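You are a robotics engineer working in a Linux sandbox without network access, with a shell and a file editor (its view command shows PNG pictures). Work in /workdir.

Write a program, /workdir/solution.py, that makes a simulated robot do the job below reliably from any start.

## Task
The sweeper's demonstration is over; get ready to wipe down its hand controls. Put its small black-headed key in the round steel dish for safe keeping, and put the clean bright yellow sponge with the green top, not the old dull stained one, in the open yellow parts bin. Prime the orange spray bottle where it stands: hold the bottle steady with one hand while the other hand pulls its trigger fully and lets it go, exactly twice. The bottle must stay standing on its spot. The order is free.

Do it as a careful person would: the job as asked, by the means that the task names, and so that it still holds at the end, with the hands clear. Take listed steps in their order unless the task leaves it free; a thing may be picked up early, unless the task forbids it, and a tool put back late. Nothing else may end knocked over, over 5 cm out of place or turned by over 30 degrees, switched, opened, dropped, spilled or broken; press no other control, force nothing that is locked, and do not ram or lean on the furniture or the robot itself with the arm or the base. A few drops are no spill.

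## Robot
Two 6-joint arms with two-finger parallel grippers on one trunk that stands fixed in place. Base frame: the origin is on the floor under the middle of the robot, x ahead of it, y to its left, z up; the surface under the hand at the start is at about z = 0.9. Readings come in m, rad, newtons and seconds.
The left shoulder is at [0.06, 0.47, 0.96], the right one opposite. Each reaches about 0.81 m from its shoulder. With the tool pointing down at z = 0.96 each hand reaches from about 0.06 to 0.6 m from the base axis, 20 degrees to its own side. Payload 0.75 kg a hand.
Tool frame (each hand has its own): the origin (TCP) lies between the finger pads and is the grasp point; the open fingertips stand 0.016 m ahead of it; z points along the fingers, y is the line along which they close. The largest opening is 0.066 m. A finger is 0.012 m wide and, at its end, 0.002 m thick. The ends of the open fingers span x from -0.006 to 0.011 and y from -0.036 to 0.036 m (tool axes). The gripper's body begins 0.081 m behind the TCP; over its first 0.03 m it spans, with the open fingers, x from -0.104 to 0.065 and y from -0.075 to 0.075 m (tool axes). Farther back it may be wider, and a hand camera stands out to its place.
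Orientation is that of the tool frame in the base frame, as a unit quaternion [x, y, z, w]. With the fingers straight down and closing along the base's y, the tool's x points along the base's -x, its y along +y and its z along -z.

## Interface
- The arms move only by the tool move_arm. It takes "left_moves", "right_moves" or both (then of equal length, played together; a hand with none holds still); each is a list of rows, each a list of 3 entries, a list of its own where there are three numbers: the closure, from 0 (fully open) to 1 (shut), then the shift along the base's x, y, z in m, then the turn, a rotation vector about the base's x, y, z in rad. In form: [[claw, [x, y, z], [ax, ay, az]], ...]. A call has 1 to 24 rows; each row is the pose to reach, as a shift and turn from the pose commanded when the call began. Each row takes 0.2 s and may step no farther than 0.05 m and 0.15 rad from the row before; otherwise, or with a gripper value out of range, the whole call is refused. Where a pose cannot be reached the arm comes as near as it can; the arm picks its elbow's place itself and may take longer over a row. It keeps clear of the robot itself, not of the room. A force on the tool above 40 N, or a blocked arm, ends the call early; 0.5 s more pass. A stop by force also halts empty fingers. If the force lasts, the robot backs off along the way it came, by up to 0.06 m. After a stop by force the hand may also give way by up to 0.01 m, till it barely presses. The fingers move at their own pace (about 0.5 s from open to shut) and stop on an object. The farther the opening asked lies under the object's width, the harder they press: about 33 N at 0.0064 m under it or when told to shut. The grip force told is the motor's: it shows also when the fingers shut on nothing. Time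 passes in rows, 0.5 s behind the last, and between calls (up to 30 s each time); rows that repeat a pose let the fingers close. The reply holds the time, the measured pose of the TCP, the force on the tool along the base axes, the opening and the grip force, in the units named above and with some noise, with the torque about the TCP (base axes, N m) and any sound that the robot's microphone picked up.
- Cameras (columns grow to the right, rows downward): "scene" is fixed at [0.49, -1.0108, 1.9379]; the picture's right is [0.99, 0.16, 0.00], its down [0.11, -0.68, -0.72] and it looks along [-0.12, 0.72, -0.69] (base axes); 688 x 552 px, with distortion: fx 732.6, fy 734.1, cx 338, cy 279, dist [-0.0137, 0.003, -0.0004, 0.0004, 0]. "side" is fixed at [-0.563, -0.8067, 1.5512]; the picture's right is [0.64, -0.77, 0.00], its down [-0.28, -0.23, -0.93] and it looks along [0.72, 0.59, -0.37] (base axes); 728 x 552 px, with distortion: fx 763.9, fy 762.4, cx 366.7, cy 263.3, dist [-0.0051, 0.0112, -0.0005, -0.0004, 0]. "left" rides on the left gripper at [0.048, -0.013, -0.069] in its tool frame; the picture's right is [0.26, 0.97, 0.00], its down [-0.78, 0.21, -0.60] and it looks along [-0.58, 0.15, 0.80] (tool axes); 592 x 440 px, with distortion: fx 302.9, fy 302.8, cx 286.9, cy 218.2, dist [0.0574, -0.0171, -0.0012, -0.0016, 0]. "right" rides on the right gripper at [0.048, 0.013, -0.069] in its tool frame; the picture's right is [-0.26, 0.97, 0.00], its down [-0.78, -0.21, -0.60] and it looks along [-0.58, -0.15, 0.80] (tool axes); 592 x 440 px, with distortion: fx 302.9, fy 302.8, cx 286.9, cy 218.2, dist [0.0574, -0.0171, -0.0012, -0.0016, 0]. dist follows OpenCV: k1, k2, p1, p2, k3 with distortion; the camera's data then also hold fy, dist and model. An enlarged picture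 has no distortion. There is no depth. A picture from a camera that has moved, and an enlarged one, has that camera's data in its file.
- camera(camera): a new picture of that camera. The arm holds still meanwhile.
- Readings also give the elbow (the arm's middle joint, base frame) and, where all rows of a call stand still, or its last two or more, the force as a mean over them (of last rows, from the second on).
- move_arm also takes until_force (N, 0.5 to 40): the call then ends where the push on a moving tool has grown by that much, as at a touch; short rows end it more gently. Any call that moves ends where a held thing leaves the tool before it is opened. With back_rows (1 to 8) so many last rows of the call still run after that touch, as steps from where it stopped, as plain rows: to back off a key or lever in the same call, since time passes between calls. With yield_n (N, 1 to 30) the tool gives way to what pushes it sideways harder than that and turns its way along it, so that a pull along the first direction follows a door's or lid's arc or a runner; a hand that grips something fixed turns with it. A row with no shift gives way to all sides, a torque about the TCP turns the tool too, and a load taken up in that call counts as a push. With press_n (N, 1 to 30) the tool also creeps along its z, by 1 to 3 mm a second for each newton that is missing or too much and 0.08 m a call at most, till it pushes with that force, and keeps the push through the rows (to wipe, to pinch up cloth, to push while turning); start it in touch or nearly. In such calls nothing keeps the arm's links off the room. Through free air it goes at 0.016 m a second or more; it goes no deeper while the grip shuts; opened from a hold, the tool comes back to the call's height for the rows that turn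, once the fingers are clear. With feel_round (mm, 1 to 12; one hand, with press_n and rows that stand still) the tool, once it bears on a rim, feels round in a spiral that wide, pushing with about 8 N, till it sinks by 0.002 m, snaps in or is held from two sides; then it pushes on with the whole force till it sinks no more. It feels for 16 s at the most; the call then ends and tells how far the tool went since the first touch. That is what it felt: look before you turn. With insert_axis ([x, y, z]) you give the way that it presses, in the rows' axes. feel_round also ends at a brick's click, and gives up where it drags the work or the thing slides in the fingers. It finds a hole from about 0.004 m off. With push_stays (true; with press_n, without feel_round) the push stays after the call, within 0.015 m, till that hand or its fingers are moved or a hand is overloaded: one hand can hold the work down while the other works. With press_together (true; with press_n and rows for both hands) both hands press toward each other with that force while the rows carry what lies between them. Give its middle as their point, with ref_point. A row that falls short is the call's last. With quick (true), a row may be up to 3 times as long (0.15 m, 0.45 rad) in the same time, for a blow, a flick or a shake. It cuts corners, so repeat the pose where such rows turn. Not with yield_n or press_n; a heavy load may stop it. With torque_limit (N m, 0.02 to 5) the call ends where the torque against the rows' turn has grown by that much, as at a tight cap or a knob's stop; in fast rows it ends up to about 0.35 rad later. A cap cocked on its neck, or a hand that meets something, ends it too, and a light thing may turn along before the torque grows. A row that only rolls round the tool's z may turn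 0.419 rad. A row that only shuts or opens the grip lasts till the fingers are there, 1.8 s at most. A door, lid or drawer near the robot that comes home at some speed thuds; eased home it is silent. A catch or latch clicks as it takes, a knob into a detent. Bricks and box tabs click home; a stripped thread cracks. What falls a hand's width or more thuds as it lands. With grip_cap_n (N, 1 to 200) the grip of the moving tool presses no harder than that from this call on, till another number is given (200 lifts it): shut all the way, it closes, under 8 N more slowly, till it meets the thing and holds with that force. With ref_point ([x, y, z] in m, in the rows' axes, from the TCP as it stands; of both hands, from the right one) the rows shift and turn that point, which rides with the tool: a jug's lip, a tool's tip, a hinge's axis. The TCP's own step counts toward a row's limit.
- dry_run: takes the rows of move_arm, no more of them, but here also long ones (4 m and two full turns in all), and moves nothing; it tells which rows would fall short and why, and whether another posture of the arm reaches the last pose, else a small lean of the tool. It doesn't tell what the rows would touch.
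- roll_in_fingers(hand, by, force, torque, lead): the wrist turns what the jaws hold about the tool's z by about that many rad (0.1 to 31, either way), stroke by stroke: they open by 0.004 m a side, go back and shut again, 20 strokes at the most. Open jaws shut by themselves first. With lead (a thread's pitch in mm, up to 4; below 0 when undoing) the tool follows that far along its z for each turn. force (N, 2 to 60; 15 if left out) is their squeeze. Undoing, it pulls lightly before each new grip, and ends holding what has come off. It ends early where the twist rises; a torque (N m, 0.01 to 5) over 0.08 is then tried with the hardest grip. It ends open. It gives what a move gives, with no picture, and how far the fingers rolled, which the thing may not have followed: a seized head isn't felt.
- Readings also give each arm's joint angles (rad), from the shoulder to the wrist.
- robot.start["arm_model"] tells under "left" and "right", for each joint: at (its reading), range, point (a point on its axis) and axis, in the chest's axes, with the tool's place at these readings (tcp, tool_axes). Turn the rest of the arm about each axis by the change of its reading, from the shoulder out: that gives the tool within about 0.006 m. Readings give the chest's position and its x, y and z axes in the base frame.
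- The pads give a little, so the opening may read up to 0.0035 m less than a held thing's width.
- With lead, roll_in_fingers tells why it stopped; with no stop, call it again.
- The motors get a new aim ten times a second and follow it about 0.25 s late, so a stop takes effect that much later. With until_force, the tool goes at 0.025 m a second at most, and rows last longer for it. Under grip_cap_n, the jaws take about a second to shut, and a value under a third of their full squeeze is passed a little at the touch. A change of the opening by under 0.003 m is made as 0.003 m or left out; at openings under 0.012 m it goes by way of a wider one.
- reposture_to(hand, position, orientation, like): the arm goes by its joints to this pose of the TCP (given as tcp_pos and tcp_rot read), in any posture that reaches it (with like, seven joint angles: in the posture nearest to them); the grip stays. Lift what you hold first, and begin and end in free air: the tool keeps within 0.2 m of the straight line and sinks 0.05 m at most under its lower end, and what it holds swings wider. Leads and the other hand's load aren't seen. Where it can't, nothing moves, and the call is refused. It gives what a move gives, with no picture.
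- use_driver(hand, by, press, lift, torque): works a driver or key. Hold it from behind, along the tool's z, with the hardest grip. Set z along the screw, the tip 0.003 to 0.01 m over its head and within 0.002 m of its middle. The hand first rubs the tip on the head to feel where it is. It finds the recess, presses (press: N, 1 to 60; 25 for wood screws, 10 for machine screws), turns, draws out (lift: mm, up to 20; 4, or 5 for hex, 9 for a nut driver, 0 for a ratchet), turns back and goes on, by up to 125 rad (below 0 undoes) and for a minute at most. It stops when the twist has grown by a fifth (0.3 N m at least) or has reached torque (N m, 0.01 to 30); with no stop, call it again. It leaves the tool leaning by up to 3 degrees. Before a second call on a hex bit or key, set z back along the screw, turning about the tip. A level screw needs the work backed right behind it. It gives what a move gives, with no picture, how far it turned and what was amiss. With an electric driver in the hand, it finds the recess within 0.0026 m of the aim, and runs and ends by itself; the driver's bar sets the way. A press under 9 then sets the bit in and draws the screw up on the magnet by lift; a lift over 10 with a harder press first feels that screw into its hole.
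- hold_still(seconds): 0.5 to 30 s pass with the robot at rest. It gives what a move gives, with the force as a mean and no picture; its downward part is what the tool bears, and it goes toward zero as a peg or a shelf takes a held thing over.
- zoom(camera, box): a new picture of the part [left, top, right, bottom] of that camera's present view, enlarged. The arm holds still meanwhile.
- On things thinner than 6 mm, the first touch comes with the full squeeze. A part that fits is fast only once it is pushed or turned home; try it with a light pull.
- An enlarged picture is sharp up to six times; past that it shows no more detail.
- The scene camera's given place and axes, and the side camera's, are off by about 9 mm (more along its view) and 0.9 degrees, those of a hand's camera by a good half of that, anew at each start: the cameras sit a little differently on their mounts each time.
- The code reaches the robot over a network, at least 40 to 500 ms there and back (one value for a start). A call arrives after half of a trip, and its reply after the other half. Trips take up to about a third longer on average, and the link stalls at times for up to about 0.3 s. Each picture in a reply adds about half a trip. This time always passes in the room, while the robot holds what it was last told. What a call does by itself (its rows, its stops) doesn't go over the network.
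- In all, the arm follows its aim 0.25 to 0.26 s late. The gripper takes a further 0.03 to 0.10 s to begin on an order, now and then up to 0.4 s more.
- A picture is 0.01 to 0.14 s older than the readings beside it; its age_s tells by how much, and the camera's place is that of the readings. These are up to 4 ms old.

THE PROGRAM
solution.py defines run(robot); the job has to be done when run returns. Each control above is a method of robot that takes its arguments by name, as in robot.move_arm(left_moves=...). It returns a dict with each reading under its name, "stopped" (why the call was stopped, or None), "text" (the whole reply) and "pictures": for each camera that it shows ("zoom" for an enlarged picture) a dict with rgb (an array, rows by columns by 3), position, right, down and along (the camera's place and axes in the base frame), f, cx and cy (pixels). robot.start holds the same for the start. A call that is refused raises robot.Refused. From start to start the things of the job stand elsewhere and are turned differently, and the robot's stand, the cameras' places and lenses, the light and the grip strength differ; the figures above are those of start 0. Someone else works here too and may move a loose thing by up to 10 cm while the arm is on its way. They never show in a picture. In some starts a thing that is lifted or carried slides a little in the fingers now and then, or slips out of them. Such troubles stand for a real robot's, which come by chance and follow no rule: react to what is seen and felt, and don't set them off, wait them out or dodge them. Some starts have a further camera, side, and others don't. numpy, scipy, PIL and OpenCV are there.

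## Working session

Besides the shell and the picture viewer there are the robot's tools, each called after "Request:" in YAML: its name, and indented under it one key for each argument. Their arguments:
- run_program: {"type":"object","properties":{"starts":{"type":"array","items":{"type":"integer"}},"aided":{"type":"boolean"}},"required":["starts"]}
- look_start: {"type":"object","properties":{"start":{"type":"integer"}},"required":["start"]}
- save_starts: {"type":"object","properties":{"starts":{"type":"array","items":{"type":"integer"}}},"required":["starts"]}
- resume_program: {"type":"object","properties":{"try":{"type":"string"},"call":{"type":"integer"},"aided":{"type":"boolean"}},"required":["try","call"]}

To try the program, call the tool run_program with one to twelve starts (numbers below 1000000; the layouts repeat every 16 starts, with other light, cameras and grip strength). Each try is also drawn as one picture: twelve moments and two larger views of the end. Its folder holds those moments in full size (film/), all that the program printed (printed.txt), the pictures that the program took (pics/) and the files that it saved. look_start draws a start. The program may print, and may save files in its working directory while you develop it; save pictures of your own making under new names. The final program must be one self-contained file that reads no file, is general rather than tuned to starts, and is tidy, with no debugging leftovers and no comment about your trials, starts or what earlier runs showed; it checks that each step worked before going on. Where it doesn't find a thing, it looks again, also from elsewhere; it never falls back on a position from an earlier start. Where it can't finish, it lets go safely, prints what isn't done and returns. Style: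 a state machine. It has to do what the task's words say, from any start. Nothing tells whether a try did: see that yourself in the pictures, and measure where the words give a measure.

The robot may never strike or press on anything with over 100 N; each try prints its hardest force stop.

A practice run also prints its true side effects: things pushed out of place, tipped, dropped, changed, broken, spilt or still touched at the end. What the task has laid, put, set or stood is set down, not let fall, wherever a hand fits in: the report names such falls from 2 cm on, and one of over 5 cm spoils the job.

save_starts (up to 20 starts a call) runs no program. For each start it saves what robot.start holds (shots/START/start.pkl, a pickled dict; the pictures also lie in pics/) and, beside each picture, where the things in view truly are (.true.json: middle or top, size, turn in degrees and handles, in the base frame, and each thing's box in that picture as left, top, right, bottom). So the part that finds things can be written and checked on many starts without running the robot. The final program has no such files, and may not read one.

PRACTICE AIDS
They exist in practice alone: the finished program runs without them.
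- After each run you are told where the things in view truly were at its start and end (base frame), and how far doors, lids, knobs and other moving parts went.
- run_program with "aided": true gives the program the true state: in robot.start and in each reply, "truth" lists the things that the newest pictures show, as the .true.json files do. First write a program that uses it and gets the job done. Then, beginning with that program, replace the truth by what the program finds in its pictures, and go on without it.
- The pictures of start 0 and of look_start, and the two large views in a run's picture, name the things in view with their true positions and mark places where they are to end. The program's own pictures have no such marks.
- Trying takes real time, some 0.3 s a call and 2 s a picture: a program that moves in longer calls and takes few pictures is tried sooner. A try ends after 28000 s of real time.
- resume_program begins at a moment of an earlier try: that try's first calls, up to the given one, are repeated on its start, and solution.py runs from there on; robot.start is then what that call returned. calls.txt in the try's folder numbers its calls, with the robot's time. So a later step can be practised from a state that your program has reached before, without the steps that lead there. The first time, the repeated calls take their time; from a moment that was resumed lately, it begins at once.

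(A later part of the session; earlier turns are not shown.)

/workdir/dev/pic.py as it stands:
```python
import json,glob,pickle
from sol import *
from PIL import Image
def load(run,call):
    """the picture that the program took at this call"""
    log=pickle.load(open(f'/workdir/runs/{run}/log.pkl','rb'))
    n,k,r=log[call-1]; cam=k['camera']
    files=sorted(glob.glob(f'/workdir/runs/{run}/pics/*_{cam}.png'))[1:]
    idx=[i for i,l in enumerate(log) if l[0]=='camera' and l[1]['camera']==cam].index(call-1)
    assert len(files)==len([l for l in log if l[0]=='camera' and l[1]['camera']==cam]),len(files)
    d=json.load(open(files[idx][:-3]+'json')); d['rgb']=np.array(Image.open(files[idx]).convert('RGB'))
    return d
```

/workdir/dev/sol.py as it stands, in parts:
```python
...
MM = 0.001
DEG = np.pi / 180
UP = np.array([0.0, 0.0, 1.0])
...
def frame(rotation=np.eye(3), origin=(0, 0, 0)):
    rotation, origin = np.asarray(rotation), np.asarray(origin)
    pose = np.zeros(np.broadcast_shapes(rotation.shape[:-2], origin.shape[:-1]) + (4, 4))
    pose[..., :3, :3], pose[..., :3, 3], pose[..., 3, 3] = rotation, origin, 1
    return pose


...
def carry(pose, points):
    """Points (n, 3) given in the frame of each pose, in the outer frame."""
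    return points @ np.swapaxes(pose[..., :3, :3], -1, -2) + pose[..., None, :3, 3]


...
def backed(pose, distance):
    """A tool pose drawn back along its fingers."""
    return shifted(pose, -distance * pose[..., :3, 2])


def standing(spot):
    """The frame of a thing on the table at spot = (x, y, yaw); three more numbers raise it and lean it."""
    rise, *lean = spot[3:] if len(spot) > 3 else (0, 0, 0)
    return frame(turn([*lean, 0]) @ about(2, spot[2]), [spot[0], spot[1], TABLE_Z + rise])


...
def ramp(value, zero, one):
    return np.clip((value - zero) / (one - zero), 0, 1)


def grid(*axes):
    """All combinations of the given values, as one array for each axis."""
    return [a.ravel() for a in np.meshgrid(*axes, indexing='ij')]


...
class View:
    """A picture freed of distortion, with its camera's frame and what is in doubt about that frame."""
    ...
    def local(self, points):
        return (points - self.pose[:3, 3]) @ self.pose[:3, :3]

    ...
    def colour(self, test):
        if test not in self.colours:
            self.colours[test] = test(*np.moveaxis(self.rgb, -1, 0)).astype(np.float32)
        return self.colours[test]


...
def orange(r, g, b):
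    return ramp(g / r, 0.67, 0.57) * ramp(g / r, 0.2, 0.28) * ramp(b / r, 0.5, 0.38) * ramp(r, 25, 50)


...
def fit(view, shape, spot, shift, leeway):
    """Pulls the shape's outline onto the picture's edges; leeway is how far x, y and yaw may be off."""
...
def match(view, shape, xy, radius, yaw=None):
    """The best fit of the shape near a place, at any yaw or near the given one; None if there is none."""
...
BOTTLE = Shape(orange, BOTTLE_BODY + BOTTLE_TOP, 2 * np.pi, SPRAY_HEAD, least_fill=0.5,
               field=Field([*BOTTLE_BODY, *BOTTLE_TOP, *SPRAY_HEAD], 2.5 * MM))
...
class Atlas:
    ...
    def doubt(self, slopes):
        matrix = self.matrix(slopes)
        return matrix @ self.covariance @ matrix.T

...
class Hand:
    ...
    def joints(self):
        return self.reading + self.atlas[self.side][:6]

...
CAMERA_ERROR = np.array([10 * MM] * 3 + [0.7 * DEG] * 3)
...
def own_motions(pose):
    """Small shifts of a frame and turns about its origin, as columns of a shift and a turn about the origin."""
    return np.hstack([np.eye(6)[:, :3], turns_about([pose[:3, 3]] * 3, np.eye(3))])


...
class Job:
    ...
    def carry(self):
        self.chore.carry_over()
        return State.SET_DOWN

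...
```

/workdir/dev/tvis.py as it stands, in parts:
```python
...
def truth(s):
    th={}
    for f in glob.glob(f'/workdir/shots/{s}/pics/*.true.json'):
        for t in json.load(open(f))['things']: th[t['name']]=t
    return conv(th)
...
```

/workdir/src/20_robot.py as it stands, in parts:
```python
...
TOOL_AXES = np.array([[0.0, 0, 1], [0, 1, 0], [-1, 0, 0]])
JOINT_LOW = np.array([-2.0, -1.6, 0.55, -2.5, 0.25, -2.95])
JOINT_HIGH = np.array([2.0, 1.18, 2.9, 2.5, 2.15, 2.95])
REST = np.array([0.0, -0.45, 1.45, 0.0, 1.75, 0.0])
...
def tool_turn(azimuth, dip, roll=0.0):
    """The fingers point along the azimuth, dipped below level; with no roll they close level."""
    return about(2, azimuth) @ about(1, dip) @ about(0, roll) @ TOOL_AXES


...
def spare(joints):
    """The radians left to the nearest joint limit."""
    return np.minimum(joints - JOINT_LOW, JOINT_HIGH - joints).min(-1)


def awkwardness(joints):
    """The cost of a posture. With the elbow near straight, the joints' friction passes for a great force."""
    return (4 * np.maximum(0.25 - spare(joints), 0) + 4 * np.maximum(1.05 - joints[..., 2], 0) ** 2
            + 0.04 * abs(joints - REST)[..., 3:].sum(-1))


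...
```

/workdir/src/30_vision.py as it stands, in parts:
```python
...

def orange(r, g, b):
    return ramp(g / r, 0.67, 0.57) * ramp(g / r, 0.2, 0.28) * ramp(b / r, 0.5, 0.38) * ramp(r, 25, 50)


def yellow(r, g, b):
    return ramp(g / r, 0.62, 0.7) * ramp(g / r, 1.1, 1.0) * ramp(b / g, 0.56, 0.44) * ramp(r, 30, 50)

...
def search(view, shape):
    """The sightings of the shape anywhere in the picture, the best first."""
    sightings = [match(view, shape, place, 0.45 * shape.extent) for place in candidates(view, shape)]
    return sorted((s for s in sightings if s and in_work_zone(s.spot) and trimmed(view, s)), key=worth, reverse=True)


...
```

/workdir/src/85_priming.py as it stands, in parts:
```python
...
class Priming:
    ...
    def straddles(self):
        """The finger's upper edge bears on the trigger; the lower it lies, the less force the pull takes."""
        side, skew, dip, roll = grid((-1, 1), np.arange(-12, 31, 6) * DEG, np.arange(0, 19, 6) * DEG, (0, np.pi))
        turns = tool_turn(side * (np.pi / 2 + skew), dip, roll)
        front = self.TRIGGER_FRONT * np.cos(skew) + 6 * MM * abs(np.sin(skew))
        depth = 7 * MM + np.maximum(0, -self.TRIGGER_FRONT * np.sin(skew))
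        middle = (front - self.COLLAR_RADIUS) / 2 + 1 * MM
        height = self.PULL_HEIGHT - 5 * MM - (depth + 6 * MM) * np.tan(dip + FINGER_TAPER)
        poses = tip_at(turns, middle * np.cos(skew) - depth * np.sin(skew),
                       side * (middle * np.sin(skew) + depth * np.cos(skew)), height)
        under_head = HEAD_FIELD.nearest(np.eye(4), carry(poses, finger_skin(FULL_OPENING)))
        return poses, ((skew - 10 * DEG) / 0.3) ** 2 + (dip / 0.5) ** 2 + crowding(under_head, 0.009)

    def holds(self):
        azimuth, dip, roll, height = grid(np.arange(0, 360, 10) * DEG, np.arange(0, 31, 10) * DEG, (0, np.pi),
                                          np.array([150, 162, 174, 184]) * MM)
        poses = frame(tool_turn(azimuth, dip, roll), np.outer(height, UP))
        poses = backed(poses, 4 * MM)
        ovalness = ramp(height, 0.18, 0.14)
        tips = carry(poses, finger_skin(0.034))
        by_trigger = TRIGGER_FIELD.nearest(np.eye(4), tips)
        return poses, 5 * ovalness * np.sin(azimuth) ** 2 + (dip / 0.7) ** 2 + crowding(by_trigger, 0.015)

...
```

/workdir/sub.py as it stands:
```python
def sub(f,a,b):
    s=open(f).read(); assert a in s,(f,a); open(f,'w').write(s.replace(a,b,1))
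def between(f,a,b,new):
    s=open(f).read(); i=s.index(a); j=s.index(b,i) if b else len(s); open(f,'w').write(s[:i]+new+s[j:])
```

View /tmp/m.png

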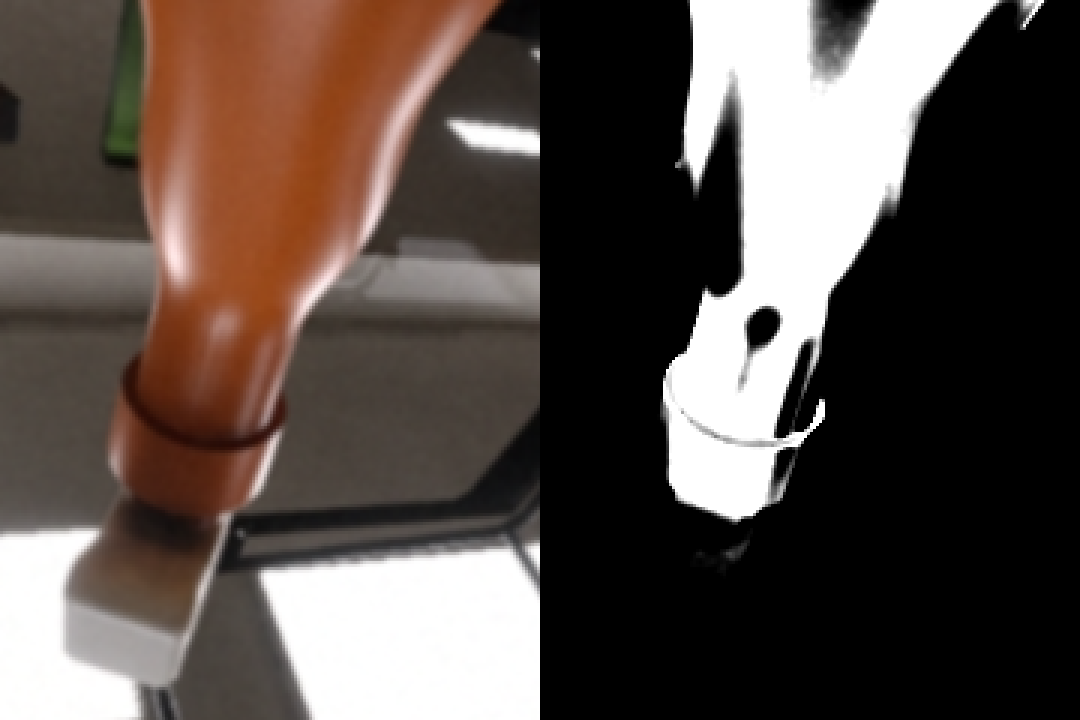

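```bash
cd /workdir/dev && cat > tglint.py <<'E'
from pic import *
import sol,re,sys
from tvis import truth
def make(h0,h1,c0,c1):
    def f(r,g,b):
        hue=(g-b)/np.maximum(r-b,1)
        glint=ramp(hue,h0,h1)*ramp(r-g,c0,c1)*ramp(b/r,0.3,0.4)*ramp(r,70,100)
        return np.maximum(orange(r,g,b),glint)
    return f
tests={'old':orange,'a':make(.32,.24,14,22),'b':make(.36,.28,10,16)}
res=[];tiles=[]
for d in sorted(glob.glob('/workdir/runs/02[04]_*')):
    run=d.split('/')[-1]; n=int(run.split('start')[1]); T=truth(n)['bottle']; st=None; calls=[]; 
    for l in open(d+'/trace.txt'):
        if l.startswith('=='): st=l.split()[1]
        m=re.match(r'  #(\d+) camera (left|right)',l)
        if m and st in('HOLD_BOTTLE','REACH_TRIGGER'): calls.append((int(m[1]),st))
    for c,st in calls[:6] if n!=5 or '020' in run else calls[:12]:
        p=load(run,c); row=[]
        for k,f in tests.items():
            v=View(p); v.doubt=(own_motions(v.pose)*([.008]*3+[.03]*3)); v.doubt=v.doubt@v.doubt.T; BOTTLE.colour=f
            g=match(v,BOTTLE,T,0.04,T[2])
            if g: g=fit(v,BOTTLE,g.spot[:3],np.zeros(2),(.02,.02,.1)) if g.score<.3 else g
            row.append((g.score,g.support,np.linalg.norm(v.local(carry(standing(g.spot),np.array([[0,0,.19]]))[0]))*1000) if g else (0,0,0))
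        res.append(row)
        if min(r[0] for r in row)<.6 or np.ptp([r[0] for r in row])>.15: print(run,c,st[0],*['| %.2f %.0f %.0f'%r for r in row])
        if c==calls[1][0]: tiles.append(cv2.resize(np.dstack([v.colour(orange),v.colour(tests['a']),v.colour(tests['b'])])*160+v.rgb*.37,(296,220)))
print(np.mean(res,0).round(2))
while len(tiles)%4: tiles.append(tiles[0]*0)
Image.fromarray(np.vstack([np.hstack(tiles[i:i+4]) for i in range(0,len(tiles),4)]).clip(0,255).astype(np.uint8)).save('/tmp/m.png')
E
python3 tglint.py
```

```text
020_start4 132 H | 0.44 305 178 | 0.68 510 173 | 0.73 530 163
020_start4 137 H | 0.50 370 133 | 0.65 495 131 | 0.71 495 129
020_start6 136 H | 0.54 405 176 | 0.83 620 174 | 0.79 585 173
020_start6 140 H | 0.54 510 143 | 0.65 635 141 | 0.71 695 138
020_start7 144 H | 0.50 395 173 | 0.82 660 172 | 0.78 625 170
020_start7 148 H | 0.50 515 143 | 0.78 810 142 | 0.79 805 142
024_start12 45 H | 0.55 475 133 | 0.66 575 130 | 0.65 560 127
024_start14 34 H | 0.77 585 172 | 0.92 695 167 | 0.93 705 166
024_start14 38 H | 0.69 625 125 | 0.95 905 121 | 0.97 905 121
024_start14 45 R | 0.61 445 125 | 0.81 585 125 | 0.84 610 125
024_start14 49 R | 0.67 490 129 | 0.85 630 129 | 0.84 620 129
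024_start5 36 H | 0.51 355 173 | 0.77 550 161 | 0.80 575 161
024_start5 74 H | 0.50 350 168 | 0.76 535 168 | 0.80 565 168
024_start5 78 H | 0.49 390 146 | 0.70 560 142 | 0.76 565 138
024_start5 115 H | 0.40 255 186 | 0.75 505 175 | 0.81 540 175
024_start5 153 H | 0.40 255 186 | 0.77 525 175 | 0.81 555 175
024_start5 157 H | 0.51 535 137 | 0.72 710 133 | 0.79 745 132
024_start7 46 H | 0.53 525 142 | 0.71 715 141 | 0.75 760 141
[[  0.78 635.91 141.19]
 [  0.86 697.42 139.84]
 [  0.87 703.26 139.41]]
```

View /tmp/m.png

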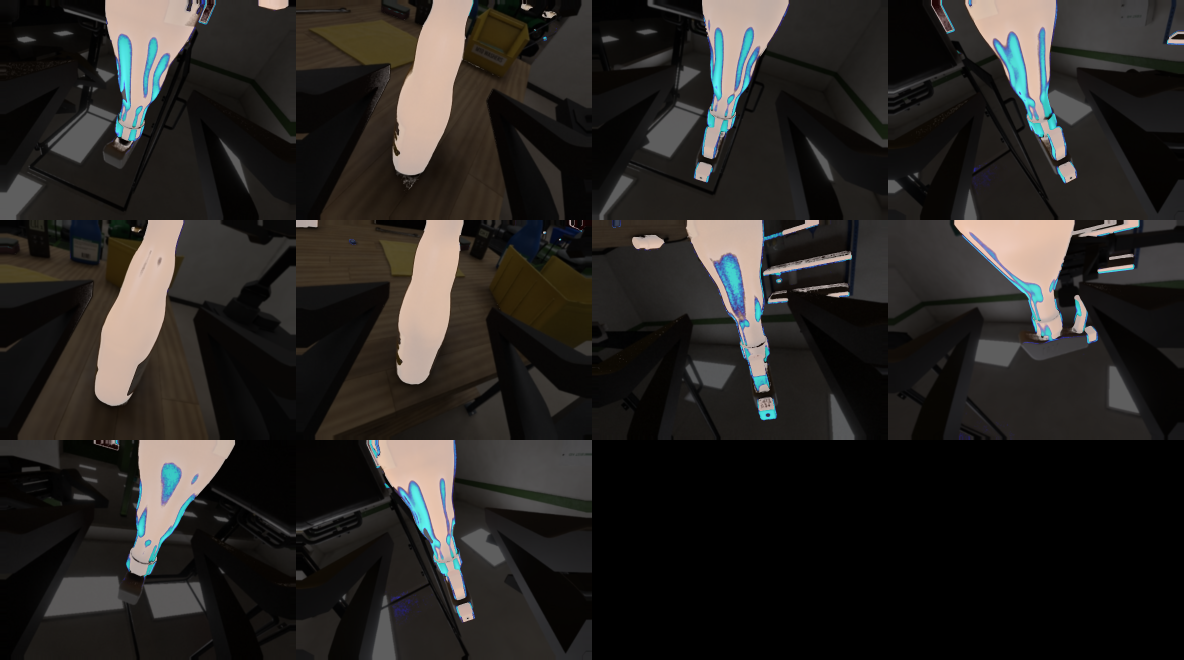

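```bash
cd /workdir && cat > dev/tfar.py <<'E'
from pic import *
from tvis import truth
out=[]
for s in range(16):
    d=pickle.load(open(f'/workdir/shots/{s}/start.pkl','rb')); T=truth(s)
    for cam in ('scene','side'):
        if cam in d['pictures']:
            v=View(d['pictures'][cam]); v.doubt=own_motions(v.pose)*CAMERA_ERROR; v.doubt=v.doubt@v.doubt.T
            g=search(v,BOTTLE); out.append('%d%s %s'%(s,cam[1],'%.2f/%.0f'%(g[0].score,1000*np.linalg.norm(g[0].spot[:2]-T['bottle'][:2])) if g else '-'))
print(*out,sep='; ')
E
cd dev; python3 tfar.py; cd ..; python3 - <<'E'
from sub import *
sub('src/30_vision.py',"""def orange(r, g, b):
    return ramp(g / r, 0.67, 0.57) * ramp(g / r, 0.2, 0.28) * ramp(b / r, 0.5, 0.38) * ramp(r, 25, 50)
""","""def orange(r, g, b):
    \"\"\"Glossy orange, with its pink glints.\"\"\"
    body = ramp(g / r, 0.67, 0.57) * ramp(g / r, 0.2, 0.28) * ramp(b / r, 0.5, 0.38) * ramp(r, 25, 50)
    hue = (g - b) / np.maximum(r - b, 1)
    return np.maximum(body, ramp(hue, 0.34, 0.26) * ramp(r - g, 12, 19) * ramp(b / r, 0.3, 0.4) * ramp(r, 70, 100))
""")
f='src/20_robot.py'
sub(f,"JOINT_LOW = np.array([-2.0, -1.6, 0.55, -2.5, 0.25, -2.95])","JOINT_LOW = np.array([-2.0, -1.6, 0.4, -2.5, 0.13, -2.95])")
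sub(f,"""    \"\"\"The cost of a posture. With the elbow near straight, the joints' friction passes for a great force.\"\"\"
    return (4 * np.maximum(0.25 - spare(joints), 0) + 4 * np.maximum(1.05 - joints[..., 2], 0) ** 2
            + 0.04 * abs(joints - REST)[..., 3:].sum(-1))
""","""    \"\"\"The cost of a posture. With the elbow near straight, the joints' friction passes for a great force;
    with the wrist near straight, small moves take wide turns.\"\"\"
    return (4 * np.maximum(0.25 - spare(joints), 0) + 5 * np.maximum(1.05 - joints[..., 2], 0) ** 2
            + 4 * np.maximum(0.5 - joints[..., 4], 0) + 0.04 * abs(joints - REST)[..., 3:].sum(-1))
""")
f='src/85_priming.py'
sub(f,"grid((-1, 1), np.arange(-12, 31, 6) * DEG, np.arange(0, 19, 6) * DEG, (0, np.pi))","grid((-1, 1), np.arange(-24, 31, 6) * DEG, np.arange(-6, 25, 6) * DEG, (0, np.pi))")
sub(f,"""        azimuth, dip, roll, height = grid(np.arange(0, 360, 10) * DEG, np.arange(0, 31, 10) * DEG, (0, np.pi),
                                          np.array([150, 162, 174, 184]) * MM)
        poses = frame(tool_turn(azimuth, dip, roll), np.outer(height, UP))
        poses = backed(poses, 4 * MM)
""","""        azimuth, dip, roll, height = grid(np.arange(0, 360, 10) * DEG, np.arange(-10, 31, 10) * DEG, (0, np.pi),
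                                          np.array([138, 150, 162, 174, 184]) * MM)
        poses = backed(frame(tool_turn(azimuth, dip, roll), np.outer(height, UP)), 4 * MM)
""")
E
./build.sh dev 2; cd dev;  python3 tfar.py; python3 tplan.py $(seq 0 15) | sed 's/ .*|//'
```

```text
0c 0.88/9; 0i 0.78/28; 1c 0.94/8; 1i 0.88/17; 2c 0.80/5; 2i 0.89/9; 3c 0.94/12; 3i 0.82/50; 4c 0.86/19; 4i 0.88/27; 5c 0.95/31; 5i 0.77/35; 6c 0.92/29; 6i 0.97/21; 7c 0.90/11; 7i 0.89/7; 8c 0.80/13; 8i 0.94/1; 9c 0.83/29; 9i 0.94/9; 10c 0.92/8; 10i 0.93/10; 11c 0.94/25; 11i 0.86/4; 12c 0.89/14; 12i 0.94/12; 13c 0.89/3; 13i 0.89/11; 14c 0.90/15; 14i 0.82/52; 15c 0.89/13; 15i 0.86/14
0c 0.88/9; 0i 0.77/27; 1c 0.94/8; 1i 0.90/17; 2c 0.80/5; 2i 0.89/9; 3c 0.94/12; 3i 0.86/37; 4c 0.86/19; 4i 0.89/27; 5c 0.95/31; 5i 0.74/36; 6c 0.92/29; 6i 0.97/21; 7c 0.90/11; 7i 0.90/7; 8c 0.80/13; 8i 0.94/1; 9c 0.83/29; 9i 0.94/9; 10c 0.92/8; 10i 0.95/10; 11c 0.93/25; 11i 0.87/4; 12c 0.89/14; 12i 0.95/12; 13c 0.90/3; 13i 0.88/11; 14c 0.90/15; 14i 0.81/53; 15c 0.93/13; 15i 0.86/14
0 pull r az -96 dip 12 cam d; hold az 170 dip -0 z 138 cam d apart 30 e1.04 1.16 w0.53 0.77 3.4s
1 pull l az 102 dip 6 cam d; hold az -150 dip -0 z 138 cam d apart 31 e1.82 1.00 w1.21 1.07 5.7s
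2 pull l az -102 dip 12 cam d; hold az -10 dip 10 z 139 cam u apart 26 e1.38 1.00 w1.05 0.98 3.6s
3 pull l az -102 dip 6 cam d; hold az 0 dip 10 z 139 cam u apart 29 e1.11 1.22 w0.86 0.50 4.4s
4 pull r az 90 dip -0 cam d; hold az -20 dip 10 z 139 cam d apart 30 e0.89 0.87 w1.27 0.74 5.3s
5 pull r az 96 dip 24 cam u; hold az 0 dip 10 z 139 cam u apart 29 e0.89 1.57 w0.53 0.54 5.2s
6 pull l az 96 dip 12 cam d; hold az -170 dip -0 z 138 cam d apart 29 e1.42 1.18 w0.98 1.08 4.5s
7 pull l az 96 dip 12 cam d; hold az -170 dip -0 z 138 cam d apart 29 e1.45 0.92 w0.76 0.64 4.2s
8 pull l az 96 dip 6 cam d; hold az 180 dip -0 z 138 cam d apart 22 e1.08 1.20 w0.75 0.75 3.7s
9 pull r az 102 dip 6 cam d; hold az 0 dip 10 z 139 cam u apart 29 e1.72 1.99 w0.51 0.81 5.9s
10 pull l az -102 dip 6 cam d; hold az 40 dip -0 z 162 cam d apart 24 e1.31 0.79 w1.51 0.36 4.9s
11 pull r az -90 dip -6 cam d; hold az 160 dip -0 z 138 cam d apart 25 e0.53 1.80 w0.46 1.12 2.5s
12 pull l az 90 dip 12 cam d; hold az 180 dip 10 z 139 cam d apart 16 e0.92 0.89 w0.44 0.59 5.5s
13 pull r az -96 dip 6 cam d; hold az 180 dip -0 z 138 cam d apart 23 e0.93 0.78 w0.85 0.84 3.5s
14 pull l az 114 dip -6 cam u; hold az -80 dip -0 z 174 cam d apart 18 e0.90 1.01 w1.38 0.52 6.9s
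15 pull r az 102 dip 6 cam d; hold az 0 dip 10 z 139 cam u apart 29 e0.85 1.69 w0.72 0.52 6.6s
```

```bash
cd /workdir && ls && wc -l src/*.py && cat build.sh
```

```text
build.sh
dev
mont.py
pics
runs
shots
solution.py
src
start0
sub.py
summ.py
tr.sh
  193 src/10_geometry.py
   98 src/20_robot.py
  414 src/30_vision.py
   54 src/40_things.py
   53 src/50_atlas.py
  262 src/60_hand.py
  259 src/70_rig.py
  234 src/80_errands.py
  150 src/85_priming.py
  161 src/90_job.py
 1878 total
#!/bin/bash
cd /workdir; cat src/[0-9]*.py > solution.py; cp solution.py dev/sol.py
if [ "$1" = dev ]; then cat dev/harness.py >> solution.py; echo "ONLY = [$2]" >> solution.py; fi
```

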